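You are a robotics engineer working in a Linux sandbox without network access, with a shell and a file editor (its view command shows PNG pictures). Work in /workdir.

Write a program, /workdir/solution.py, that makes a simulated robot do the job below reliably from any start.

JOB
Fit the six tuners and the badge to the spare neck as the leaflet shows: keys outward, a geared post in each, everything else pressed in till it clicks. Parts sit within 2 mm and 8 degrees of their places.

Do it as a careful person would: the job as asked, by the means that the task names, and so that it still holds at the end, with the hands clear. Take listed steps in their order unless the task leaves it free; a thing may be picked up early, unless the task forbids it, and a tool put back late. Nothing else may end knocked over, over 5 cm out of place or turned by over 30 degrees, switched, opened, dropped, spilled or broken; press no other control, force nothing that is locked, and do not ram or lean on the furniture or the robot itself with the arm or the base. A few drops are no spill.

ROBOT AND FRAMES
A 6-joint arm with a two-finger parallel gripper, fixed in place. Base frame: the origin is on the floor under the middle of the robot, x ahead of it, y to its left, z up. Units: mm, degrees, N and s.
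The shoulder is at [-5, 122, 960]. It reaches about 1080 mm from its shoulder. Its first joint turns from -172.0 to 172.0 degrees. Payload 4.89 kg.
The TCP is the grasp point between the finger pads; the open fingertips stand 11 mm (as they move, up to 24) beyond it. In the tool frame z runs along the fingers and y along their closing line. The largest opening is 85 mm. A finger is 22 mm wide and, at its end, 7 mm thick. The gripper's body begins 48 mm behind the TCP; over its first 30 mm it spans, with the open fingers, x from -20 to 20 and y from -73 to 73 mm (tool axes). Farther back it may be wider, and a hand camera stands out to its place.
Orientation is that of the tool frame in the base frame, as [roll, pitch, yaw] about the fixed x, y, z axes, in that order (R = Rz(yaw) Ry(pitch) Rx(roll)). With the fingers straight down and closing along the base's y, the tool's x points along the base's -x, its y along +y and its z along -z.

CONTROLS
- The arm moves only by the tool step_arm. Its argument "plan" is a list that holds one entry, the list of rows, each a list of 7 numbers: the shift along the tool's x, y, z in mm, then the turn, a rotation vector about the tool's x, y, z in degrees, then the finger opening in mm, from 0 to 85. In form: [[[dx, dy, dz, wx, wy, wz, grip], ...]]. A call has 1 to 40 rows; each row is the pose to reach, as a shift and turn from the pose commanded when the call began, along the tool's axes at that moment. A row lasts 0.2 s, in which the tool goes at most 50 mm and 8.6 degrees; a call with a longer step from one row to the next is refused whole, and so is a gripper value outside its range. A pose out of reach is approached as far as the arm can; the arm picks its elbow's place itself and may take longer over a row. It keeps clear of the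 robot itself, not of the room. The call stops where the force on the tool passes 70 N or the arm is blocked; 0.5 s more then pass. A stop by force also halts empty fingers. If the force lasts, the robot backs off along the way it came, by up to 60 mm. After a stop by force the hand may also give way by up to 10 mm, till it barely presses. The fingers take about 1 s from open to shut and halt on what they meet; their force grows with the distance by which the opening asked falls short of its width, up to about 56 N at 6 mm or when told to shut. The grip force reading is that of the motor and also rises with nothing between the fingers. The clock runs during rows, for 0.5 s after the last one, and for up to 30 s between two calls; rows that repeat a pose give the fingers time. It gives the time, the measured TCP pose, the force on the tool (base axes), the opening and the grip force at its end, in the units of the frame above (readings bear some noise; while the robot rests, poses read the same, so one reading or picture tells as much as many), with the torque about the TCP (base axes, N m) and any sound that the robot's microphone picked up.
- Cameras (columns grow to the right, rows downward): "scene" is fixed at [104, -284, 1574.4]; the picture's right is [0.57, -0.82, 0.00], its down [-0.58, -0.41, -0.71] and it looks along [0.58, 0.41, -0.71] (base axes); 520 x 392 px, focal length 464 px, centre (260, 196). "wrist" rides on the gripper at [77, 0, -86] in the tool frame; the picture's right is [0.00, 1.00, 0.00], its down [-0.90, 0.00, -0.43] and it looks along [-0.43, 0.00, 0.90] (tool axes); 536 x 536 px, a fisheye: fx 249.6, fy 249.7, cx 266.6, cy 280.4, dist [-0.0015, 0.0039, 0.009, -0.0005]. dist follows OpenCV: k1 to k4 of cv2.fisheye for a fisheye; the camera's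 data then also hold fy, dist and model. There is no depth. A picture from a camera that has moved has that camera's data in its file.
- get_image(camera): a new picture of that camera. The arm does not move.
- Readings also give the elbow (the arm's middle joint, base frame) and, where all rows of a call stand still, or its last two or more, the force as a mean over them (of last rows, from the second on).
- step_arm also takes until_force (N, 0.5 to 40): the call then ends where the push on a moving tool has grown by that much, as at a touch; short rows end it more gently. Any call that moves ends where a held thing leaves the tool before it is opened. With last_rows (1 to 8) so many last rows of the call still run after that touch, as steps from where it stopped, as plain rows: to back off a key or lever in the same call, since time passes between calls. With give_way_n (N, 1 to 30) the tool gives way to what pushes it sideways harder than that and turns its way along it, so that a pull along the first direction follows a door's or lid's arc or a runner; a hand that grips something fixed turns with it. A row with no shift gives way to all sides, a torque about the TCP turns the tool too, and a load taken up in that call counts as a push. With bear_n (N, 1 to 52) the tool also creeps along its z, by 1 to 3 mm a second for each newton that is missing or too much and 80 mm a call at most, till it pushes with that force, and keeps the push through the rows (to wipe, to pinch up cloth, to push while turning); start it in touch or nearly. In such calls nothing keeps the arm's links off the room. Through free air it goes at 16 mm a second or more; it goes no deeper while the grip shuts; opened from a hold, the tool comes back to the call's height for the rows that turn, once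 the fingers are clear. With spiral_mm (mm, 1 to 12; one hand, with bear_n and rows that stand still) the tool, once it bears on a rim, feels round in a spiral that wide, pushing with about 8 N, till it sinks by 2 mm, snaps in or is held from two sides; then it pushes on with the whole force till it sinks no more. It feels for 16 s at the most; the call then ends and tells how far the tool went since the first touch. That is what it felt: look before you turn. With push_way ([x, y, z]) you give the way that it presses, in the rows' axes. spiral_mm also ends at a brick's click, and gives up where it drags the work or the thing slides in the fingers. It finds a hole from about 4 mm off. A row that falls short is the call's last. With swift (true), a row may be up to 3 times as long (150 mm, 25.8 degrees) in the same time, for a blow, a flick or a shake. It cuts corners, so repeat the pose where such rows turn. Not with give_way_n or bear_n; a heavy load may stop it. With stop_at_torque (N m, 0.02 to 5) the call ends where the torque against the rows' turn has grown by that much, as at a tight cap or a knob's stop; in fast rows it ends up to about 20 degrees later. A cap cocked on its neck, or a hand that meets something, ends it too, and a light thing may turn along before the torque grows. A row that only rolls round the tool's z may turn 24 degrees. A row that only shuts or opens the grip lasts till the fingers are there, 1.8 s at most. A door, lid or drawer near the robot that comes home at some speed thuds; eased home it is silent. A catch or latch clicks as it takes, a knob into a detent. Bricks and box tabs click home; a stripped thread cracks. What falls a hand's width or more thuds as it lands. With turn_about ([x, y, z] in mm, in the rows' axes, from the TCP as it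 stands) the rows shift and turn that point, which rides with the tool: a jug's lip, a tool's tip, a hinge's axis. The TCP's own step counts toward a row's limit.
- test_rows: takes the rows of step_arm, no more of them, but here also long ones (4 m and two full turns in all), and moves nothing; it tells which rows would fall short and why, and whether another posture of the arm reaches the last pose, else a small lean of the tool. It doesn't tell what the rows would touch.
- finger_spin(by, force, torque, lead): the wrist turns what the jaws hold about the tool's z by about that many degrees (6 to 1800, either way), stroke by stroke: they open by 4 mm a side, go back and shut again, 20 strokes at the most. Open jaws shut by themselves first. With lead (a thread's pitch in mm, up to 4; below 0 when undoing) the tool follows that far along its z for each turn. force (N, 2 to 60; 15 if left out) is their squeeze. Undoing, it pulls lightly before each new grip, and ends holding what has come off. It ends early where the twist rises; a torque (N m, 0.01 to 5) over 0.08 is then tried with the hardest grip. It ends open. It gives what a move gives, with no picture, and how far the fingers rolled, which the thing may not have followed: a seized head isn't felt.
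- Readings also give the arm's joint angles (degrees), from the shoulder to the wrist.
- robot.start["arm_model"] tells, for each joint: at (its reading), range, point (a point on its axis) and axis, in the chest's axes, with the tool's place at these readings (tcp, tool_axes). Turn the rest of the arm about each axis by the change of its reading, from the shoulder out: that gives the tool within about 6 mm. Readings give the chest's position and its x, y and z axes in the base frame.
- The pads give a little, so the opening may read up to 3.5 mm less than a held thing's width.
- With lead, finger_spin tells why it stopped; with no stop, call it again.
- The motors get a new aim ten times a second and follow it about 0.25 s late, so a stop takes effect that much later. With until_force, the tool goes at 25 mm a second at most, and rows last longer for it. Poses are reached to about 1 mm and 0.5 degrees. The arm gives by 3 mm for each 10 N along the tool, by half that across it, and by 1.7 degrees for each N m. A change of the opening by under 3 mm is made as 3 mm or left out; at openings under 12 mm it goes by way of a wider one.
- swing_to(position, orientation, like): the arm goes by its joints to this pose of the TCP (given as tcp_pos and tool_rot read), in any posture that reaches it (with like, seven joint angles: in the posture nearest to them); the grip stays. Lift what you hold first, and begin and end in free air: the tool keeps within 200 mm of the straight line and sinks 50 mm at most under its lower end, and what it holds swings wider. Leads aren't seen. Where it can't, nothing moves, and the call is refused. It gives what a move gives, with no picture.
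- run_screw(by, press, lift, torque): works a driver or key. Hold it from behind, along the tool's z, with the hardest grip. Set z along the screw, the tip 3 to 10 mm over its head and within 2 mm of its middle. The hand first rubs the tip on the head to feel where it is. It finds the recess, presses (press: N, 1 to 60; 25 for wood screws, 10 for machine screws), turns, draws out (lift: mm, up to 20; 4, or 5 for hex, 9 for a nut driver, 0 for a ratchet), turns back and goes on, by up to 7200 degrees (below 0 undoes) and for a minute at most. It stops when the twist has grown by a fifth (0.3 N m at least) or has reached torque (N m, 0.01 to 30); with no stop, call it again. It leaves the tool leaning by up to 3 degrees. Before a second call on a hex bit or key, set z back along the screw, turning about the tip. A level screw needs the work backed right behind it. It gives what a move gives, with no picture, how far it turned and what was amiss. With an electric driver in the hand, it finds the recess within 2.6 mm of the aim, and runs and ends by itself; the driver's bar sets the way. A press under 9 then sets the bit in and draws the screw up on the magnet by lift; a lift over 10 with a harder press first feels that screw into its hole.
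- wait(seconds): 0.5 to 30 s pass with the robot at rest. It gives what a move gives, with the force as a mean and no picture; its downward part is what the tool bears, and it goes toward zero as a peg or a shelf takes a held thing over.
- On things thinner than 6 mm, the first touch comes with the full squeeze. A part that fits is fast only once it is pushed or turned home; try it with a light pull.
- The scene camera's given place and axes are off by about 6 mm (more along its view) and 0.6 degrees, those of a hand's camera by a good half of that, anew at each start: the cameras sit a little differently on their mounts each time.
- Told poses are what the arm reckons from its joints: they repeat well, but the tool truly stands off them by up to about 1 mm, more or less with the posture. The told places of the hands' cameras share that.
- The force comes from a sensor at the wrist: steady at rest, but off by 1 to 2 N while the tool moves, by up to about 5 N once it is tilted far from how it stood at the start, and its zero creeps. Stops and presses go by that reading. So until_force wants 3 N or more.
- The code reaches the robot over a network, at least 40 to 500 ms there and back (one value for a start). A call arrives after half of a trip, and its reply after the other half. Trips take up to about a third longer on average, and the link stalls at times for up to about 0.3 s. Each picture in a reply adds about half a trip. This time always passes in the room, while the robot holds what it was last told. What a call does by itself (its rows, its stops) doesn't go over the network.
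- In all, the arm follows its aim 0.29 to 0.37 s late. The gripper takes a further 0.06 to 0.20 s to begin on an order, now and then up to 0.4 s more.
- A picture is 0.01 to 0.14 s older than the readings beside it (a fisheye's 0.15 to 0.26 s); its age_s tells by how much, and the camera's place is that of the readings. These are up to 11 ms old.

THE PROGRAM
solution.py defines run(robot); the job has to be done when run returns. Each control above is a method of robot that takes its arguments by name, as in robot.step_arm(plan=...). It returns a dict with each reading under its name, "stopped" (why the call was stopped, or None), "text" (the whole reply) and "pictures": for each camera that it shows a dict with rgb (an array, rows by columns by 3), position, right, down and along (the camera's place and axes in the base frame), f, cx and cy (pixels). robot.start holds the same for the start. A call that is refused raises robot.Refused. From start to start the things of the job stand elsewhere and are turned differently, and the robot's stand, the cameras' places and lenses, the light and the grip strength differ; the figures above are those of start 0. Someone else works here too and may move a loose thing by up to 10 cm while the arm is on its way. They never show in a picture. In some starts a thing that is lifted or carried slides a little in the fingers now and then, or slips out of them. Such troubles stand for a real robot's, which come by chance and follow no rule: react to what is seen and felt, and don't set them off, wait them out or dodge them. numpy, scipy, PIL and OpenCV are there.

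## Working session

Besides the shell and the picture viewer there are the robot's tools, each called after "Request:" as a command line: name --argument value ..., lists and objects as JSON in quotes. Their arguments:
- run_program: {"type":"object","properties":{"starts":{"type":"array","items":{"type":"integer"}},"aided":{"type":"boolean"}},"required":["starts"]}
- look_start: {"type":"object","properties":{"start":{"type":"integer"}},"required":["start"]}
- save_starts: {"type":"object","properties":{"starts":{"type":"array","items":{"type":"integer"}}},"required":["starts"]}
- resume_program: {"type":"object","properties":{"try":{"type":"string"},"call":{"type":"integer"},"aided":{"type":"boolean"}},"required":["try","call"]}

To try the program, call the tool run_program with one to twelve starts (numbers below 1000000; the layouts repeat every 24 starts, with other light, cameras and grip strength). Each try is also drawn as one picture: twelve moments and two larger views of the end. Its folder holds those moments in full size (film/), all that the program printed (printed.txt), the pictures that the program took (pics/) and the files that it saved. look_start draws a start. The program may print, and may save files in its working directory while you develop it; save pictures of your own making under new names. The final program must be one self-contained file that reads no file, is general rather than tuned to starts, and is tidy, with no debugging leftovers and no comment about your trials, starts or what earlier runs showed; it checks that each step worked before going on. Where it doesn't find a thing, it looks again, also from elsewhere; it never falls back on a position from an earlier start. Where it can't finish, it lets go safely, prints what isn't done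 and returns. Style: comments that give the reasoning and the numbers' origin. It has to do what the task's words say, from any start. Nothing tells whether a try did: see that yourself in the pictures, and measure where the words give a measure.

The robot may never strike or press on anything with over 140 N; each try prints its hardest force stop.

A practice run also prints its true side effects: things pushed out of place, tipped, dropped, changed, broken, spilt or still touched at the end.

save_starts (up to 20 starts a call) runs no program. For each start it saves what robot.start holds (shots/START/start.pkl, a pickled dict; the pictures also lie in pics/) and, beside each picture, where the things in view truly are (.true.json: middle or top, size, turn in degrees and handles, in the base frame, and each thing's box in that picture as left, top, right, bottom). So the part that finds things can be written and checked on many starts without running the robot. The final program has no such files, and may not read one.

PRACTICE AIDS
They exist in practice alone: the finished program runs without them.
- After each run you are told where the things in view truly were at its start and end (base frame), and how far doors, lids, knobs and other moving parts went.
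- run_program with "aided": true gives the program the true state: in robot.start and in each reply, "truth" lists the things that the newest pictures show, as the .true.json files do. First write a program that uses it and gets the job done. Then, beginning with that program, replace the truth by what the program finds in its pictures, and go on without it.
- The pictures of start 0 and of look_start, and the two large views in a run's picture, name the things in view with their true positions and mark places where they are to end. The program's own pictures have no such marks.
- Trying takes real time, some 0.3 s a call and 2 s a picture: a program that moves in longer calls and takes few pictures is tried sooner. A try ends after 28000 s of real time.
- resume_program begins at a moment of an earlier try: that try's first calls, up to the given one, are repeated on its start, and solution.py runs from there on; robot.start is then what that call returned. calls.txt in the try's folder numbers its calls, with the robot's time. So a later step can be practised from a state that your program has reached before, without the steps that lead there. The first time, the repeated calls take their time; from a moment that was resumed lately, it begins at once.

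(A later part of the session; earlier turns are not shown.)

```bash
cd /workdir; ls; wc -l src/*.py; cat src/00_header.py src/10_base.py src/20_shapes.py
```

```text
D.pkl
D2.pkl
FX.pkl
FX_old.pkl
H.pkl
MF.pkl
__pycache__
cal0.py
dev.py
dev_drop.py
dev_slip.py
dev_survey.py
dev_x.py
e1.py
e2.py
e3.py
e4.py
ed.py
exp0.py
fit0.py
fit1.py
fit2.py
geo.py
ins.py
lg.py
lib.py
mkcal.py
mount0a.npy
mount0b.npy
pics
runs
shots
solution.py
src
start0
t_a.py
t_all.py
t_b.py
t_c.py
t_drop.py
t_fix.py
t_h.py
t_neck.py
t_parts.py
t_plan.py
t_x.py
v
     7 src/00_header.py
    94 src/10_base.py
   189 src/20_shapes.py
   105 src/25_things.py
    97 src/30_view.py
   144 src/40_matching.py
   153 src/50_arm.py
    62 src/55_neck.py
   267 src/60_bench.py
   416 src/70_planning.py
   207 src/75_worker.py
   245 src/80_job.py
  1986 total
"""Fit six tuners, their posts and caps, and a badge to a guitar neck, in the leaflet's order.

The hand's camera is calibrated on the holes in the neck's head, and then surveys the bench.
Things are found by matching the edges of simple models to its pictures. Each part is looked
at closely, gripped so that it comes upright over its seat, and pressed in until it clicks.
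Whatever slips or has been moved is searched for and taken up again, however it lies.
"""
import copy
import dataclasses
import functools
import itertools

import cv2
import numpy as np
from scipy import ndimage
from scipy.linalg import block_diag, eigvalsh
from scipy.optimize import least_squares
from scipy.spatial import ConvexHull
from scipy.spatial.transform import Rotation

EX, EY, EZ = np.eye(3)


# ---------------------------------------------------------------- geometry
# Poses are 4 x 4 matrices; most helpers also take stacks of them.

def unit(v):
    v = np.asarray(v, float)
    return v / np.maximum(np.linalg.norm(v, axis=-1, keepdims=True), 1e-12)


def turn(vector):
    """Rotation matrix of a rotation vector in degrees."""
    return Rotation.from_rotvec(vector, degrees=True).as_matrix()


def turn_of(matrix):
    return Rotation.from_matrix(matrix).as_rotvec(degrees=True)


def angle(a, b):
    return np.degrees(np.arccos(np.clip((unit(a) * unit(b)).sum(-1), -1, 1)))


def swing(a, b):
    """The least rotation that takes direction a to direction b."""
    axis = np.cross(a, b)
    if np.linalg.norm(axis) < 1e-9:
        axis = np.cross(a, EX if abs(a[0]) < 0.5 else EY)
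    return turn(unit(axis) * angle(a, b))


def pose(place=(0, 0, 0), axes=np.eye(3)):
    place, axes = np.asarray(place, float), np.asarray(axes, float)
    out = np.zeros(np.broadcast_shapes(place.shape[:-1], axes.shape[:-2]) + (4, 4))
    out[..., :3, :3], out[..., :3, 3], out[..., 3, 3] = axes, place, 1
    return out


def flat_pose(x, y, z, yaw=0.0):
    return pose((x, y, z), turn(EZ * yaw))


def yaw_of(frame):
    return np.degrees(np.arctan2(frame[1, 0], frame[0, 0]))


def inverse(frame):
    axes = np.swapaxes(frame[..., :3, :3], -1, -2)
    return pose(-(axes @ frame[..., :3, 3:])[..., 0], axes)


def carry(frame, points):
    """Points given in a frame (or in each of a stack of frames), as seen from outside."""
    points = np.asarray(points, float)
    if frame.ndim == 2:
        return points @ frame[:3, :3].T + frame[:3, 3]
    return points @ np.swapaxes(frame[..., :3, :3], -1, -2) + frame[..., None, :3, 3]


def shifted(frame, by):
    out = frame.copy()
    out[..., :3, 3] += by
    return out


def nudged(frame, step):
    """The frame shifted by step[:3] (mm) and turned about its origin by step[3:] (degrees)."""
    return pose(frame[:3, 3] + step[:3], turn(step[3:]) @ frame[:3, :3])


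def tool_pose(place, yaw=0.0, tilt=0.0):
    """Fingers down, the camera behind them as seen along yaw, the tips swung ahead by tilt."""
    return pose(place, turn(EZ * yaw) @ turn(-EY * tilt) @ np.diag([-1.0, 1.0, -1.0]))


SPINS = pose(axes=turn(EZ * np.arange(0, 360, 15)[:, None]))


def lattice(*axes):
    return np.stack(np.meshgrid(*axes, indexing="ij"), -1).reshape(-1, len(axes)).astype(float)


# ---------------------------------------------------------------- shapes

class Solid:
    """A disc (section: radius) or convex polygon (section: corners), drawn out along a frame's z."""

    def __init__(self, section, low, high, frame=np.eye(4)):
        self.low, self.high, self.frame, self.back = low, high, frame, inverse(frame)
        self.round = np.isscalar(section)
        if self.round:
            self.radius = section
        else:
            corners = np.array(section, float)
            hull = ConvexHull(corners)
            self.corners, self.planes = corners[hull.vertices], hull.equations

    def placed(self, frame):
        moved = copy.copy(self)
        moved.frame = frame @ self.frame
        moved.back = inverse(moved.frame)
        return moved

    def distance(self, points):
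        """Signed distance, never too large."""
        p = carry(self.back, points)
        side = (np.hypot(p[..., 0], p[..., 1]) - self.radius if self.round
                else (p[..., :2] @ self.planes[:, :2].T + self.planes[:, 2]).max(-1))
        end = np.maximum(self.low - p[..., 2], p[..., 2] - self.high)
        return np.where((side > 0) & (end > 0), np.hypot(side, end), np.maximum(side, end))

    def hides(self, points, eye, skin=0.2):
        """Whether the lines from the points to the eye pass through it, deeper than the skin."""
        p = carry(self.back, points)
        ray = carry(self.back, eye) - p + 1e-7
        a, b = (self.low + skin - p[:, 2]) / ray[:, 2], (self.high - skin - p[:, 2]) / ray[:, 2]
        enter, leave = np.maximum(np.minimum(a, b), 0), np.minimum(np.maximum(a, b), 1)
        if self.round:
            square = (ray[:, :2] ** 2).sum(1)
            middle = -(p[:, :2] * ray[:, :2]).sum(1) / square
            half = middle ** 2 - ((p[:, :2] ** 2).sum(1) - (self.radius - skin) ** 2) / square
            half = np.sqrt(np.maximum(half, 0))
            return np.maximum(enter, middle - half) < np.minimum(leave, middle + half)
        rate = ray[:, :2] @ self.planes[:, :2].T
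        cross = -(p[:, :2] @ self.planes[:, :2].T + self.planes[:, 2] + skin) / rate
        return (np.maximum(enter, np.where(rate < 0, cross, 0).max(1))
                < np.minimum(leave, np.where(rate > 0, cross, 1).min(1)))

    def rim(self, spacing):
        """Points round the section, with their tangents."""
        if self.round:
            around = np.linspace(0, 2 * np.pi, max(int(6.3 * self.radius / spacing), 8), endpoint=False)
            spokes = np.c_[np.cos(around), np.sin(around), 0 * around]
            return self.radius * spokes, np.cross(EZ, spokes)
        corners = np.c_[self.corners, np.zeros(len(self.corners))]
        sides = [line(a, b, spacing) for a, b in zip(corners, np.roll(corners, -1, 0))]
        return [np.vstack(column) for column in zip(*sides)]

    def edges(self, eye, spacing):
        """Points on its edges and, if it is round, on its outline from the eye, with tangents."""
        points, tangents = self.rim(spacing)
        pieces = [(points + EZ * z, tangents) for z in {self.low, self.high}]
        if self.high > self.low:
            if self.round:
                x, y, _ = carry(self.back, eye)
                off = np.arccos(min(self.radius / max(np.hypot(x, y), 1e-9), 1))
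                sides = np.arctan2(y, x) + np.array([off, -off])
                feet = self.radius * np.c_[np.cos(sides), np.sin(sides)]
            else:
                feet = self.corners
            pieces += [line((*foot, self.low), (*foot, self.high), spacing) for foot in feet]
        points, tangents = (np.vstack(column) for column in zip(*pieces))
        return carry(self.frame, points), tangents @ self.frame[:3, :3].T

    def surface(self, spacing):
        """Points all over it, the corners among them."""
        rim = self.rim(spacing)[0]
        if not self.round:
            rim = np.vstack([rim, np.c_[self.corners, np.zeros(len(self.corners))]])
        levels = np.linspace(self.low, self.high, int(np.ceil((self.high - self.low) / spacing)) + 1)
        spans = [np.arange(a + spacing * 0.7, b, spacing) for a, b in zip(rim.min(0)[:2], rim.max(0)[:2])]
        ends = carry(self.frame, lattice(*spans, [self.low, self.high]))
        return np.vstack([carry(self.frame, rim + EZ * z) for z in levels] + [ends[self.distance(ends) < 0.01]])


def line(start, end, spacing):
    start, end = np.array(start, float), np.array(end, float)
    count = max(round(np.linalg.norm(end - start) / spacing), 1)
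    share = (np.arange(count)[:, None] + 0.5) / count
    return start + share * (end - start), np.tile(unit(end - start), (count, 1))


class Stroke:
    """A straight edge on its own."""

    def __init__(self, start, end):
        self.ends = start, end

    def edges(self, eye, spacing):
        return line(*self.ends, spacing)


def rod(radius, low, high, x=0.0, y=0.0):
    return Solid(radius, low, high, pose((x, y, 0)))


def ring(radius, z, x=0.0, y=0.0):
    return rod(radius, z, z, x, y)


def box(xs, ys, zs):
    return Solid(lattice(xs, ys), *zs)


def side_profile(corners, low, high):
    """A polygon in (y, z), drawn out along x."""
    return Solid(corners, low, high, pose(axes=np.array([EY, EZ, EX]).T))


def leaning_profile(corners, low, high):
    """A polygon in (z, x), drawn out along y."""
    return Solid(corners, low, high, pose(axes=np.array([EZ, EX, EY]).T))


def mirrored(corners):
    return [(side * x, y) for x, y in corners for side in (1, -1)]


class Shape:
    """Solids, and marks such as the rims of holes. Unseen solids only take up room."""

    def __init__(self, solids, marks=(), spacing=1.6, unseen=()):
        self.drawn, self.solids = [*solids, *marks], [*solids, *unseen]
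        self.spacing = spacing

    def distance(self, points):
        return np.min([solid.distance(points) for solid in self.solids], 0)

    def hides(self, points, eye):
        return np.any([solid.hides(points, eye) for solid in self.solids], 0)

    def outline(self, eye):
        """Points on the edges that an eye at this place sees, with their tangents."""
        points, tangents = (np.vstack(column) for column in
                            zip(*(solid.edges(eye, self.spacing) for solid in self.drawn)))
        shown = ~self.hides(points, eye) & (abs((tangents * unit(eye - points)).sum(1)) < 0.95)
        return points[shown], tangents[shown]

    def surface(self):
        points = np.vstack([solid.surface(1.5 * self.spacing) for solid in self.solids])
        return points[self.distance(points) > -0.01]

    def hull(self):
        return self.surface[ConvexHull(self.surface).vertices]

    def bounds(self):
        return np.array([self.surface.min(0), self.surface.max(0)])

    @property
    def middle(self):
        return self.bounds.mean(0)


def fingertip(opening):
    """How far the tips stand beyond the TCP: they swing on links 57.5 mm long."""
    return np.sqrt(57.5 ** 2 - (opening / 2 - 5.7) ** 2) - 33


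@functools.cache
def hand(opening):
    """The gripper and camera in the tool frame: the given sizes, and outlines taken from pictures."""
    gap, tip = opening / 2, fingertip(opening)
    fingers, links = [], []
    for side in (1, -1):
        def profile(corners, half):
            return side_profile([(side * y, z) for y, z in corners], -half, half)

        fingers += [profile(lattice([gap, gap + 7], [tip - 38, tip]), 11),
                    profile([(gap + 7, tip - 3), (gap + 13, tip - 8), (gap + 15, tip - 38), (gap + 7, tip - 38)], 7.5)]
        links += [profile([(gap, tip - 38), (gap + 15, tip - 30), (gap + 32, tip - 45), (gap + 30, tip - 58),
                           (gap, tip - 50)], 14),
                  profile([(gap + 2, tip - 41), (gap + 16, tip - 44), (min(gap + 36, 73), tip - 58), (73, -66),
                           (70, -85), (4, -85), (4, -60)], 20)]
    body = [box((-20, 20), (-38, 38), (-80, -48)), rod(43, -200, -75), box((-56, -28), (-28, 28), (-150, -78)),
            box((30, 104), (-22, 22), (-135, -90)), box((62, 104), (-22, 22), (-90, -77))]
    return Shape(fingers, spacing=2.0), Shape(links, spacing=5.0), Shape(body, spacing=8.0)
```

```bash
cd /workdir; cat src/25_things.py src/30_view.py
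```

```text
# ---------------------------------------------------------------- the things of the job
# All sizes were measured in close pictures from several sides.

class Kind(Shape):
    """A kind of part. Its z is the axis it is fitted along; z = 0 is the face that rests on its seat.

    wall is the round wall to grip (radius, low, high) and lead how far the part travels inside
    its seat. ups tells which of its directions points up in each way it can lie on a level face.
    Only a keyed part has a right way round.
    """

    def __init__(self, name, count, solids, marks, wall, lead, ups, keyed=False):
        super().__init__(solids, marks)
        self.name, self.count, self.wall, self.lead = name, count, wall, lead
        self.ups, self.keyed = unit(ups), keyed
        self.spins = SPINS[:1] if keyed else SPINS  # the turns that leave it looking the same

    def lying(self, up):
        """Its frames all the way round with this direction up, on z = 0, the middle over the origin."""
        # 7.5 degrees move no point of a part by more than twice the blur of an edge.
        yaws = np.arange(0, 360, 7.5 if self.keyed or abs(up[2]) < 0.999 else 360)
        axes = turn(EZ * yaws[:, None]) @ swing(up, EZ)
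        places = -axes @ self.middle
        places[:, 2] = -(self.hull @ up).min()
        return pose(places, axes)


def tuner(name, side):
    """The key points along y. A bass tuner (side 1) has its barrel at -x and its locating tab at +x."""
    barrel = pose((-11.5 * side, 0, 5), turn(-90 * EX))
    key = [(x - 11.5 * side, y) for x, y in mirrored([(3.9, 25.5), (10.8, 33.3), (6.85, 42.9)])]
    solids = [rod(9.1, 0, 14.7), rod(4.8, -9.7, 0), Solid(4, -6.5, 17.4, barrel), Solid(2, 17.4, 25.5, barrel),
              Solid(key, 2.25, 7.75), rod(3.6, 0, 2.5, 12.1 * side, -4), rod(1.3, -4, 0, 12.1 * side, -4)]
    # The faces of its convex hull on which it balances.
    ups = np.array([(0.33, -0.14, 0.93), (0.72, 0.13, 0.68), (0.07, -0.27, 0.96), (-0.69, -0.35, 0.64),
                    (-0.88, -0.34, -0.33), (0.03, -0.18, -0.98), (0.17, 0.98, 0)]) * (side, 1, 1)
    return Kind(name, 3, solids, [ring(6.8, 14.7)], (9.1, 0, 14.7), 10, ups, keyed=True)


TREBLE, BASS = tuner("treble tuner", -1), tuner("bass tuner", 1)
POST = Kind("post", 6, [rod(6.5, 0, 9), rod(3, -36, 0)], [], (6.4, 0, 9), 36, [EZ, (1, 0, 0.09), -EZ])
CAP = Kind("cap", 6, [rod(11.2, -5, 3)], [ring(9.2, -5)], (11.2, -5, 3), 5, [EZ, -EZ, EX])
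BADGE = Kind("badge", 1, [rod(11, 0, 6.3), rod(5.8, -6.7, 0)], [ring(7.3, 6.6)], (11, 0, 6.3), 7,
             [EZ, (0.79, 0, 0.61), -EZ, EX])
KINDS = TREBLE, BASS, POST, CAP, BADGE  # in the leaflet's order

# The neck's frame: on the bench, under the middle of the six bores, x away from the robot, y to the heel.
HEAD_TOP = 49
BORES = lattice([22, -22], [-44.1, 0, 44.1], [HEAD_TOP])
BADGE_HOLE = np.array([0, -83.1, HEAD_TOP])
NECK_OUTLINE = [(0, -108), (25, -100), (43, -84), (39, 0), (41, 66), (22, 95), (28, 535)]  # half width, y
HEAD_HOLES = Shape([], [ring(4.7, z, x, y) for x, y, z in BORES] + [ring(6, HEAD_TOP, *BADGE_HOLE[:2])]
                   + [ring(1.55, z, x - 4 * np.sign(x), y + 12) for x, y, z in BORES],
                   spacing=1.3, unseen=[box((-40, 40), (-90, 60), (40, 48))])
# The head on its prop, the half-round back, and the two clamps that hold it off the bench.
NECK = Shape([Solid(mirrored(NECK_OUTLINE[:6]), 33, HEAD_TOP), box((-20, 20), (-105, -70), (0, 34))]
             + [leaning_profile([(z, x * half) for x, z in mirrored([(1, 18), (1, 32), (0.8, 41), (0.45, 47)])], *ys)
                for half, ys in ((24, (80, 210)), (25.5, (210, 330)), (27, (330, 440)), (29, (440, 537)))]
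             + [solid for y in (150, 420) for solid in
                (box((-45, 45), (y - 18, y + 18), (0, 20)), box((-44, 44), (y - 10, y + 10), (45, 53)),
                 rod(4.5, 0, 56, -36, y), rod(4.5, 0, 56, 36, y))], spacing=4.0)


class Holder(Shape):
    """A loose wooden holder; sockets tells where each kind of part may stand in it."""

    def __init__(self, solids, marks, sockets, unseen=()):
        super().__init__(solids, marks, 3.0, unseen)
        self.sockets = sockets


TRAY_HOLES = lattice([0], np.arange(-125, 126, 50), [20])
RACK_ROW = np.arange(-107.5, 108, 43)
TRAY = Holder([box((-48, 48), (-155, 155), (0, 20))], [ring(4.75, z, x, y) for x, y, z in TRAY_HOLES],
              {TREBLE: TRAY_HOLES, BASS: TRAY_HOLES})
RACK = Holder([box((-130, 130), (7, 48), (0, 40)), box((-130, 130), (-48, 7), (0, 11))],
              [ring(3.3, 40, x, 28) for x in RACK_ROW],
              {POST: lattice(RACK_ROW, [28], [40]), CAP: lattice(RACK_ROW, [-24.5], [24])},
              [rod(5, 11, 24, x, -24.5) for x in RACK_ROW])
BLOCK = Holder([box((-22.5, 22.5), (-22.5, 22.5), (0, 14))], [ring(6, 14)], {BADGE: np.array([[0.0, 0, 14]])})
# The leaflet is an A3 tent card. It is found by its foot, the only part that every view shows.
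LEAFLET = Shape([], [Stroke((0, -211, 0), (0, 211, 0))] + [Stroke((0, y, 0), (28, y, 60)) for y in (-211, 211)],
                4.0, [leaning_profile([(0, 0), (272, 127), (0, 218)], -211, 211)])
# What the hand must stay out of: the bench itself, the drum sampler with its leads and its sign
# beside the neck's tip, the walls behind and to the left, and the cupboard in that corner.
EDGE = -268
BENCH_TOP = box((EDGE, 425), (-1000, 690), (-40, 0))
SURROUNDINGS = Shape([
    box((-42, 104), (-700, -422), (0, 80)), box((128, 312), (-700, -271), (0, 4)),
    leaning_profile([(76, 124), (70, 134), (338, 294), (345, 280)], -700, -271), box((128, 312), (-700, -335), (0, 80)),
    box((440, 600), (-1000, 900), (-700, 1500)), box((-1500, 600), (685, 900), (-700, 1500)),
    box((-1500, -415), (490, 900), (-700, 1500))], spacing=60.0)


def seats(kind):
    """Where the parts of a kind belong, in the neck's frame. The keys point outward."""
    if kind is BADGE:
        return [pose(BADGE_HOLE)]
    if kind.keyed:
        side = 1 if kind is TREBLE else -1
        return [flat_pose(*bore, -90 * side) for bore in BORES if bore[0] * side > 0]
    # A post's gear lies on the cup's floor, a cap on its rim.
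    return [pose(bore + EZ * (5.7 if kind is POST else 14.9)) for bore in BORES]


# ---------------------------------------------------------------- pictures

WAYS = 8
FAINT = 0.08  # log contrast per pixel that counts as half an edge; grain and noise give about 0.03


def sample(image, pixels):
    """Bilinear values of an image at an array of (column, row) places; 0 outside."""
    flat = np.asarray(pixels, np.float32).reshape(-1, 2)
    count = len(flat)
    # cv2.remap wants a map of under 32767 on each side.
    width = 4096 if count > 4096 else max(count, 1)
    grid = np.zeros((max(-(-count // width), 1) * width, 2), np.float32)
    grid[:count] = flat
    values = cv2.remap(image, grid.reshape(-1, width, 2), None, cv2.INTER_LINEAR)
    return values.reshape((-1,) + image.shape[2:])[:count].reshape(np.shape(pixels)[:-1] + image.shape[2:])


class View:
    """One picture, with its camera's pose (x right, y down, z along the view)."""

    def __init__(self, picture, camera=None, tool=None, opening=85.0):
        self.rgb = np.asarray(picture["rgb"])[..., :3]
        self.focal = np.array([picture["f"], picture.get("fy", picture["f"])], float)
        self.centre = np.array([picture["cx"], picture["cy"]], float)
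        self.dist = np.array(picture["dist"]) if picture.get("model") == "fisheye" else None
        self.camera = told_camera(picture) if camera is None else camera
        self.tool, self.opening = tool, opening
        # Logarithms make contrasts the same in sun and in shade; the offset
        # keeps the grain of dark pixels from looking like edges.
        self.log = cv2.GaussianBlur(np.log(self.rgb.astype(np.float32) + 20), (0, 0), 0.7)

    @property
    def eye(self):
        return self.camera[:3, 3]

    def project(self, points, camera=None):
        camera = self.camera if camera is None else camera
        local = (np.asarray(points, float) - camera[:3, 3]) @ camera[:3, :3]
        if self.dist is None:
            scale = 1 / np.maximum(local[..., 2], 1e-3)
        else:
            radius = np.maximum(np.hypot(local[..., 0], local[..., 1]), 1e-9)
            theta = np.minimum(np.arctan2(radius, local[..., 2]), 1.8)
            scale = theta * np.polyval([*self.dist[::-1], 1], theta ** 2) / radius
        return self.centre + self.focal * local[..., :2] * scale[..., None]

    def usable(self):
        """1 where the picture shows the room, 0 behind the hand and outside the lens's circle."""
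        mask = np.zeros(self.rgb.shape[:2], np.uint8)
        mask[3:-3, 3:-3] = 1
        if self.tool is not None:
            mask *= np.hypot(*(np.indices(mask.shape)[::-1].T - self.centre).T) < 1.14 * self.focal[0]
            fingers, links, body = hand(round(self.opening))
            for solid in fingers.solids + links.solids + body.solids[:1]:
                pixels = self.project(carry(self.tool, solid.surface(8.0)))
                cv2.fillConvexPoly(mask, cv2.convexHull(np.rint(pixels).astype(np.int32)), 0)
        return cv2.erode(mask, np.ones((5, 5), np.uint8))

    def shows(self, points):
        return sample(self.usable, self.project(points)) > 0

    def edges(self):
        """Per pixel, the squared contrast as a vector at twice the angle of the edge's normal."""
        x, y = (cv2.Sobel(self.log, -1, *way, ksize=1) / 2 for way in ((1, 0), (0, 1)))
        return np.dstack([(x * x - y * y).sum(2), 2 * (x * y).sum(2)])

    def layers(self):
        """How clearly an edge runs each of WAYS ways, in bytes. Clutter that runs all ways cancels."""
        size = np.hypot(self.edges[..., 0], self.edges[..., 1]) + 1e-9
        ways = np.arange(WAYS) * 2 * np.pi / WAYS
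        along = np.maximum(self.edges @ np.float32([np.cos(ways), np.sin(ways)]) / size[..., None], 0) ** 2
        layers = cv2.dilate(along * (size / (size + FAINT ** 2) * self.usable)[..., None], np.ones((3, 3)))
        layers -= 0.7 * cv2.blur(layers.mean(2), (9, 9))[..., None]
        return np.uint8(np.clip(100 + 150 * layers, 0, 255))

    def busy(self):
        """How densely strong edges run in more than one way, as they do on a tuner."""
        size = np.hypot(self.edges[..., 0], self.edges[..., 1])[..., None]
        weight = self.usable[..., None] / (size + 4 * FAINT ** 2)
        mean = cv2.GaussianBlur(np.dstack([size, self.edges]) * weight, (0, 0), 6)
        return mean[..., 0] - np.hypot(mean[..., 1], mean[..., 2])

    def redness(self):
        """Crimson is well over 0, gold under 0, wood and grey near 0, in warm or cold light."""
        return self.log[..., 0] - 2 * self.log[..., 1] + self.log[..., 2]


def told_camera(picture):
    axes = np.array([picture["right"], picture["down"], picture["along"]], float).T
    return pose(picture["position"], Rotation.from_matrix(axes).as_matrix())
```

```bash
cd /workdir; cat src/40_matching.py src/50_arm.py src/55_neck.py
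```

```text
# ---------------------------------------------------------------- matching shapes to pictures
# Polished brass and chrome mirror the room, so colours tell little. Their edges stay put.

def spread(count):
    """Evenly spread directions (a Fibonacci spiral on the sphere)."""
    z = 1 - (2 * np.arange(count) + 1) / count
    around = np.arange(count) * np.pi * (3 - 5 ** 0.5)
    return np.c_[np.sqrt(1 - z * z) * np.cos(around), np.sqrt(1 - z * z) * np.sin(around), z]


SIGHTS = spread(600)
LEVEL = 8, 8, 0.1, 0.01, 0.01, 5  # the slack of a thing that stands flat on the bench


@functools.cache
def sketch(shape, sight):
    """A fixed number of outline points and tangents, as seen from one of SIGHTS."""
    drawn = np.hstack(shape.outline(shape.middle + 250 * SIGHTS[sight]))
    if not len(drawn):
        drawn = np.r_[shape.middle, EX][None]
    return drawn[np.linspace(0, len(drawn) - 1, 110).astype(int)]


def normals_in(view, points, tangents):
    pixels = view.project(points)
    along = unit(view.project(points + 0.05 * tangents) - pixels)
    return pixels, along[..., ::-1] * (1, -1)


def search(shape, frames, views, reach, step=1.3):
    """Score each frame at all level shifts up to reach. Returns (score, frame) for each.

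    A picture is laid out on the level plane through the shape, where a shift of the shape is
    nearly a shift of its outline. So one outline serves for all shifts.
    """
    cells = int(np.ceil(reach / step))
    span = 2 * cells + 1
    total = np.zeros((len(frames), span, span), np.float32)
    for view in views:
        toward = carry(inverse(frames), view.eye[None])[:, 0] - shape.middle
        drawn = np.array([sketch(shape, sight) for sight in (toward @ SIGHTS.T).argmax(1)])
        points = carry(frames, drawn[..., :3])
        normals = normals_in(view, points, drawn[..., 3:] @ np.swapaxes(frames[:, :3, :3], 1, 2))[1]
        ways = np.rint(np.arctan2(normals[..., 1], normals[..., 0]) * WAYS / np.pi).astype(int) % WAYS
        rays, level = points - view.eye, np.median(points[..., 2])
        spots = view.eye[:2] + rays[..., :2] * (level - view.eye[2]) / np.minimum(rays[..., 2:], -30)
        spots = np.rint(spots / step).astype(int)
        low, high = spots.min((0, 1)), spots.max((0, 1))
        xs, ys = (np.arange(a - cells, b + cells + 1) * step for a, b in zip(low, high))
        pixels = view.project(lattice(xs, ys, [level])).reshape(len(xs), len(ys), 2)
        pixels = np.clip(pixels, 0, np.array(view.rgb.shape[1::-1]) - 1)
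        plane = np.ascontiguousarray(np.moveaxis(sample(view.layers, pixels), 2, 0))
        windows = np.lib.stride_tricks.sliding_window_view(plane, (span, span), (1, 2))
        spots -= low
        for k in range(0, len(frames), 100):
            batch = slice(k, k + 100)
            total[batch] += windows[ways[batch], spots[batch, :, 0], spots[batch, :, 1]].sum(1, dtype=np.uint16)
    total = total.reshape(len(frames), -1)
    shifts = (np.c_[np.unravel_index(total.argmax(1), (span, span))] - cells) * step
    scores = (total.max(1) / (len(views) * drawn.shape[1]) - 100) / 150
    return scores, shifted(frames, np.c_[shifts, np.zeros(len(frames))])


def hidden(points, eye, hiders):
    """Whether each point is behind one of these (shape, frame) pairs."""
    behind = np.zeros(np.shape(points)[:-1], bool)
    for shape, frame in hiders:
        back = inverse(frame)
        behind |= shape.hides(carry(back, points).reshape(-1, 3), carry(back, eye)).reshape(behind.shape)
    return behind


def measure_in(view, shape, frame, reach, hiders):
    """Look for an edge within reach pixels across each outline point that should be in sight.

    Returns the points, how their pixels move across the edge per mm, the edges' offsets in
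    pixels, the edges' strengths from 0 to 1, and how many pixels of outline each point stands for.
    """
    points, tangents = shape.outline(carry(inverse(frame), view.eye))
    points, tangents = carry(frame, points), tangents @ frame[:3, :3].T
    shown = view.shows(points) & ~hidden(points, view.eye, hiders)
    points, tangents = points[shown], tangents[shown]
    pixels, normals = normals_in(view, points, tangents)
    lengths = np.linalg.norm(view.project(points + shape.spacing * tangents) - pixels, axis=1)
    rates = ((view.project(points[:, None] + 0.1 * np.eye(3)) - pixels[:, None]) * normals[:, None]).sum(2) * 10
    steps = np.arange(-np.ceil(reach) - 1, np.ceil(reach) + 1.5)
    edges = sample(view.edges, pixels[:, None] + steps[:, None] * normals[:, None])
    double = np.c_[normals[:, 0] ** 2 - normals[:, 1] ** 2, 2 * normals.prod(1)]
    contrast = np.sqrt(np.maximum((edges * double[:, None]).sum(2), 0))
    before, here, after = contrast[:, :-2], contrast[:, 1:-1], contrast[:, 2:]
    offsets = steps[1:-1] + np.clip((after - before) / np.maximum(2 * (2 * here - before - after), 1e-6), -0.5, 0.5)
    strengths = ((here >= before) & (here > after)) * here ** 2 / (here ** 2 + FAINT ** 2)
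    best = np.arange(len(points)), (strengths * np.exp(-(offsets / reach) ** 2)).argmax(1)
    return points, rates, offsets[best], strengths[best], lengths


def measure(shape, frame, views, reach, hiders):
    found = [measure_in(view, shape, frame, reach, hiders) for view in views]
    return [np.concatenate(column) for column in zip(*found)]


def support(shape, frame, views, hiders=()):
    """Pixels of outline that lie on edges, beyond the fifth that chance gives.

    Unlike a share, it tells a shaft that is drawn too short from the true one, and a cap's hollow side from its top.
    """
    _, _, offsets, strengths, lengths = measure(shape, frame, views, 1.5, hiders)
    return lengths @ (strengths / (1 + offsets ** 4) - 0.2)


def swivelled(kind, frame, turns):
    """The frame turned about the middle of the part's round wall by each of these rotation vectors."""
    pivot = carry(frame, np.mean(kind.wall[1:]) * EZ)
    return pose(pivot, turn(turns)) @ shifted(frame, -pivot)


def clarity(shape, frame, views, hiders=()):
    """The share of the outline that lies on edges, taken across the direction in which it is least.

    So the two parallel edges of a lead or a board do not pass for a shaft.
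    """
    _, rates, offsets, strengths, _ = measure(shape, frame, views, 1.5, hiders)
    across = unit(rates)[:, :2]
    # The three points added keep a shape that hardly shows from scoring.
    return eigvalsh(across.T * strengths / (1 + offsets ** 4) @ across, across.T @ across + 3 * np.eye(2))[0]


def refine(shape, frame, views, reaches=(3, 3, 2, 2, 1.5), hiders=(), slack=(5, 5, 5, 10, 10, 10), axes=np.eye(6)):
    """Draw the shape's outline onto the edges by Gauss-Newton steps. Returns (clarity, frame).

    slack is how far the first guess may be off, in mm and degrees along and about these axes.
    """
    prior = axes @ np.diag(1 / np.square(slack, dtype=float)) @ axes.T
    centred, moved = frame @ pose(shape.middle), np.zeros(6)
    for reach in reaches:
        points, rates, offsets, strengths, _ = measure(shape, frame, views, reach, hiders)
        slopes = np.c_[rates, np.radians(np.cross(points - centred[:3, 3], rates))]
        weighted = slopes.T * strengths / (1 + (offsets / (0.5 * reach)) ** 2)
        step = np.linalg.solve(weighted @ slopes + prior, weighted @ offsets - prior @ moved)
        centred, moved = nudged(centred, step), moved + step
        frame = centred @ pose(-shape.middle)
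    return clarity(shape, frame, views, hiders), frame


# ---------------------------------------------------------------- the arm

class Setback(Exception):
    """A step did not work out. The job goes on once the hand is free and has looked again."""


class Linkage:
    """Closed-form inverse kinematics, with the lengths read from the robot's own model."""

    def __init__(self, start):
        model = start["arm_model"]
        chest = pose(start["chest position"], np.array(start["chest axes"], float).T)
        turning = [i for i, axis in enumerate(model["axis"]) if np.any(axis)]
        base, shoulder, elbow, wrist1, wrist2, _ = carry(chest, np.array(model["point"])[turning])
        across = chest[:3, :3] @ model["axis"][turning[1]]
        tcp = carry(chest, model["tcp"])
        along = chest[:3, :3] @ model["tool_axes"][2]
        self.base = np.array([base[0], base[1], shoulder[2]])
        self.upper = np.linalg.norm(np.cross(elbow - shoulder, across))
        self.fore = np.linalg.norm(np.cross(wrist1 - elbow, across))
        self.side = (wrist2 - base) @ across
        self.hand = (tcp - wrist2) @ along
        self.link = np.linalg.norm(tcp - self.hand * along - wrist2)
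        self.limits = np.array(model["range"], float)[turning]

    def wrist(self, place, along):
        """The wrist's centre, the first joint's angle, and the shoulder's and fifth joint's axes."""
        centre = place - self.hand * along
        offset = centre - self.base
        first = np.arctan2(offset[..., 1], offset[..., 0]) - np.arcsin(
            np.clip(self.side / np.hypot(offset[..., 0], offset[..., 1]), -1, 1))
        across = np.stack([-np.sin(first), np.cos(first), 0 * first], -1)
        return centre, first, across, unit(np.cross(along, across))

    def solve(self, tools):
        """Joint angles (elbow up), whether they are in range, and points along the links."""
        x, along = tools[..., :3, 0], tools[..., :3, 2]
        centre, first, across, fifth = self.wrist(tools[..., :3, 3], along)
        out = np.cross(across, EZ)
        wrist2 = centre - self.link * fifth
        ahead, up = ((wrist2 - self.base) * out).sum(-1), wrist2[..., 2] - self.base[2]
        bend = np.arccos(np.clip((ahead ** 2 + up ** 2 - self.upper ** 2 - self.fore ** 2)
                                 / (2 * self.upper * self.fore), -1, 1))
        lean = np.arctan2(ahead, up) - np.arctan2(self.fore * np.sin(bend),
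                                                  self.upper + self.fore * np.cos(bend))
        fourth = lean + bend + np.arctan2(fifth[..., 2], (fifth * out).sum(-1))
        roll = np.arctan2((np.cross(x, fifth) * along).sum(-1), -(x * fifth).sum(-1))
        joints = np.degrees(np.stack(
            [first, lean, bend, fourth, np.radians(angle(along, across)), roll], -1))
        # Spare travel for corrections; a nearly straight elbow or wrist cannot follow them.
        fine = ((joints > self.limits[:, 0] + 6) & (joints < self.limits[:, 1] - 6)).all(-1)
        fine &= (joints[..., 2] > 16) & (abs(joints[..., 4] - 90) < 65)
        elbow = self.base + self.upper * (np.sin(lean)[..., None] * out + np.cos(lean)[..., None] * EZ)
        wrist1 = wrist2 - self.side * across
        links = np.stack([centre, centre - 35 * along, centre + 50 * along, wrist2, wrist2 - 35 * fifth,
                          wrist1, wrist1 - 25 * across]
                         + [wrist1 + (elbow - wrist1) * k for k in (0.2, 0.4, 0.6, 0.8, 1.0)], -2)
        return joints, fine, links

    def path(self, start, goal, pace):
        """Poses along the straight line to goal, at most pace mm and 8 degrees apart.

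        The last joint's angle is interpolated, so the hand never tries to turn through its stop.
        """
        rolls = [self.solve(tool)[0][5] for tool in (start, goal)]
        tilt = turn_of(swing(start[:3, 2], goal[:3, 2]))
        count = max(int(np.ceil(np.linalg.norm(goal[:3, 3] - start[:3, 3]) / pace)), 1)
        while True:
            share = np.arange(count + 1)[:, None] / count
            place = start[:3, 3] + share * (goal[:3, 3] - start[:3, 3])
            along = turn(share * tilt) @ start[:3, 2]
            fifth = self.wrist(place, along)[3]
            roll = np.radians(rolls[0] + share * (rolls[1] - rolls[0]))
            x = -fifth * np.cos(roll) - np.cross(along, fifth) * np.sin(roll)
            tools = pose(place, np.stack([x, np.cross(along, x), along], -1))
            steps = turn_of((inverse(tools[:-1]) @ tools[1:])[:, :3, :3])
            if np.linalg.norm(steps, axis=1).max() <= 8:
                return tools[1:]
            count += 1


class Arm:
    """The robot's controls in terms of base-frame poses."""

    def __init__(self, robot):
        self.robot = robot
        self.linkage = Linkage(robot.start)
        self.reading = robot.start
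        self.aim = self.tool
        self.opening = float(np.clip(self.width, 0, 85))
        self.mount = inverse(self.tool) @ told_camera(robot.start["pictures"]["wrist"])
        self.clicks = 0  # heard since the last part was fitted

    @property
    def tool(self):
        return pose(self.reading["tcp_pos"],
                    Rotation.from_euler("xyz", self.reading["tool_rot"], degrees=True).as_matrix())

    @property
    def width(self):
        return self.reading["grip_width"]

    def call(self, control, **arguments):
        """Use a control, and count the clicks that were heard meanwhile."""
        try:
            reply = control(**arguments)
        except self.robot.Refused as refusal:
            raise Setback(f"the robot refused: {refusal}") from refusal
        self.clicks += any(row.startswith("heard") and ("snap" in row or "click" in row)
                           for row in reply["text"].splitlines())
        return reply

    def send(self, tools, **options):
        """One call through these poses. Returns why it stopped early, or None."""
        steps = inverse(self.aim) @ np.asarray(tools)
        rows = np.c_[steps[:, :3, 3], turn_of(steps[:, :3, :3]), np.full(len(steps), self.opening)]
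        self.reading = self.call(self.robot.step_arm, plan=[rows.tolist()], **options)
        stopped = self.reading["stopped"]
        # Rows count from the commanded pose, which is not told. After a stop it is near the
        # measured one; else drawing it half way there averages out the 0.5 mm of scatter.
        place = self.tool[:3, 3]
        if not (stopped or options):
            place = (place + tools[-1][:3, 3]) / 2
        self.aim = pose(place, self.tool[:3, :3])
        return stopped

    def move(self, *goals, pace=40.0, **options):
        """Go through the goals on straight lines. Returns why it stopped early, or None."""
        tools, start = [], self.aim
        for goal in goals:
            tools.extend(self.linkage.path(start, goal, pace))
            start = goal
        # The arm lags by up to 0.37 s; with the repeated row it is at rest for a picture.
        tools.append(tools[-1])
        while tools:
            # A rotation vector is only clear under half a turn.
            turns = np.linalg.norm(turn_of(self.aim[:3, :3].T @ np.array(tools)[:40, :3, :3]), axis=1)
            count = int(np.argmax(turns > 165)) or len(turns)
            stopped = self.send(tools[:count], **options)
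            if stopped:
                return stopped
            tools = tools[count:]
        return None

    def grip(self, opening):
        self.opening = float(opening)
        return self.send([self.aim] * 2)

    def look(self):
        picture = self.call(self.robot.get_image, camera="wrist")["pictures"]["wrist"]
        return View(picture, self.tool @ self.mount, self.tool, self.width)


# ---------------------------------------------------------------- finding the neck

BENCH_HEIGHT = 740  # a first guess; the calibration measures it


def find_neck(views):
    """Match the neck's outline to what is crimson. Returns (contrast to its surroundings, frame)."""
    cell = 5
    xs, ys = np.arange(0, 1300, cell), np.arange(-1000, 1100, cell)
    grid = lattice(xs, ys, [BENCH_HEIGHT + 45]).reshape(len(xs), len(ys), 3)
    # Wood reads under 0.25 in redness, the lacquer over 0.6.
    red = np.mean([np.clip((sample(view.redness(), view.project(grid)) - 0.25) / 0.35, 0, 1) for view in views], 0)
    outline = np.array(NECK_OUTLINE + [(-x, y) for x, y in NECK_OUTLINE[::-1]])
    matches = []
    for yaw in range(-90, 91, 2):
        corners = outline @ turn(EZ * yaw)[:2, :2].T / cell
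        origin = 7 - np.floor(corners.min(0)).astype(int)
        inside = np.zeros(np.ceil(corners.max(0)).astype(int) + origin + 8, np.uint8)
        cv2.fillPoly(inside, [np.rint((corners + origin)[:, ::-1] * 16).astype(np.int32)], 1, shift=4)
        around = cv2.dilate(inside, np.ones((11, 11))) - inside
        contrast = cv2.filter2D(red, -1, inside / inside.sum() - around / around.sum(),
                                anchor=origin[::-1].tolist(), borderType=cv2.BORDER_CONSTANT)
        i, j = np.unravel_index(contrast.argmax(), contrast.shape)
        matches.append((contrast[i, j], flat_pose(xs[i], ys[j], BENCH_HEIGHT, yaw)))
    return max(matches, key=lambda match: match[0])


def find_holes(guess, view, reach):
    """The neck's frame as the holes in its head show in one view. Returns (score, frame)."""
    frames = guess @ np.array([flat_pose(0, 0, 0, yaw) for yaw in range(-5, 6)])
    scores, frames = search(HEAD_HOLES, frames, [view], reach)
    return refine(HEAD_HOLES, frames[scores.argmax()], [view], slack=(5, 5, 5, 1, 1, 3))


def calibrate(views, neck, mount):
    """Solve for the neck's frame and the camera's mount together, from views all round the head.

    Returns (neck, mount), or None if the views do not agree. The views get the new mount.
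    """
    holes = np.vstack([BORES, BADGE_HOLE])

    def unpack(step):
        return nudged(neck, np.r_[step[:3], 0, 0, step[3]]), nudged(mount, step[4:])

    def errors(step):
        new_neck, new_mount = unpack(step)
        return np.concatenate([(view.project(carry(new_neck, holes), view.tool @ new_mount) - pixels).ravel()
                               for view, pixels in sightings])

    # The told mount puts the holes up to 15 mm off; the second pass mends views that took a wrong hole.
    for reach in (18, 4):
        found = [(view, *find_holes(neck, view, reach)) for view in views]
        sightings = [(view, view.project(carry(frame, holes))) for view, score, frame in found if score > 0.3]
        if len(sightings) < 5:
            return None
        solution = least_squares(errors, np.zeros(10), loss="cauchy", f_scale=0.5)
        neck, mount = unpack(solution.x)
        for view in views:
            view.camera = view.tool @ mount
    return (neck, mount) if np.median(abs(solution.fun)) < 0.6 else None
```

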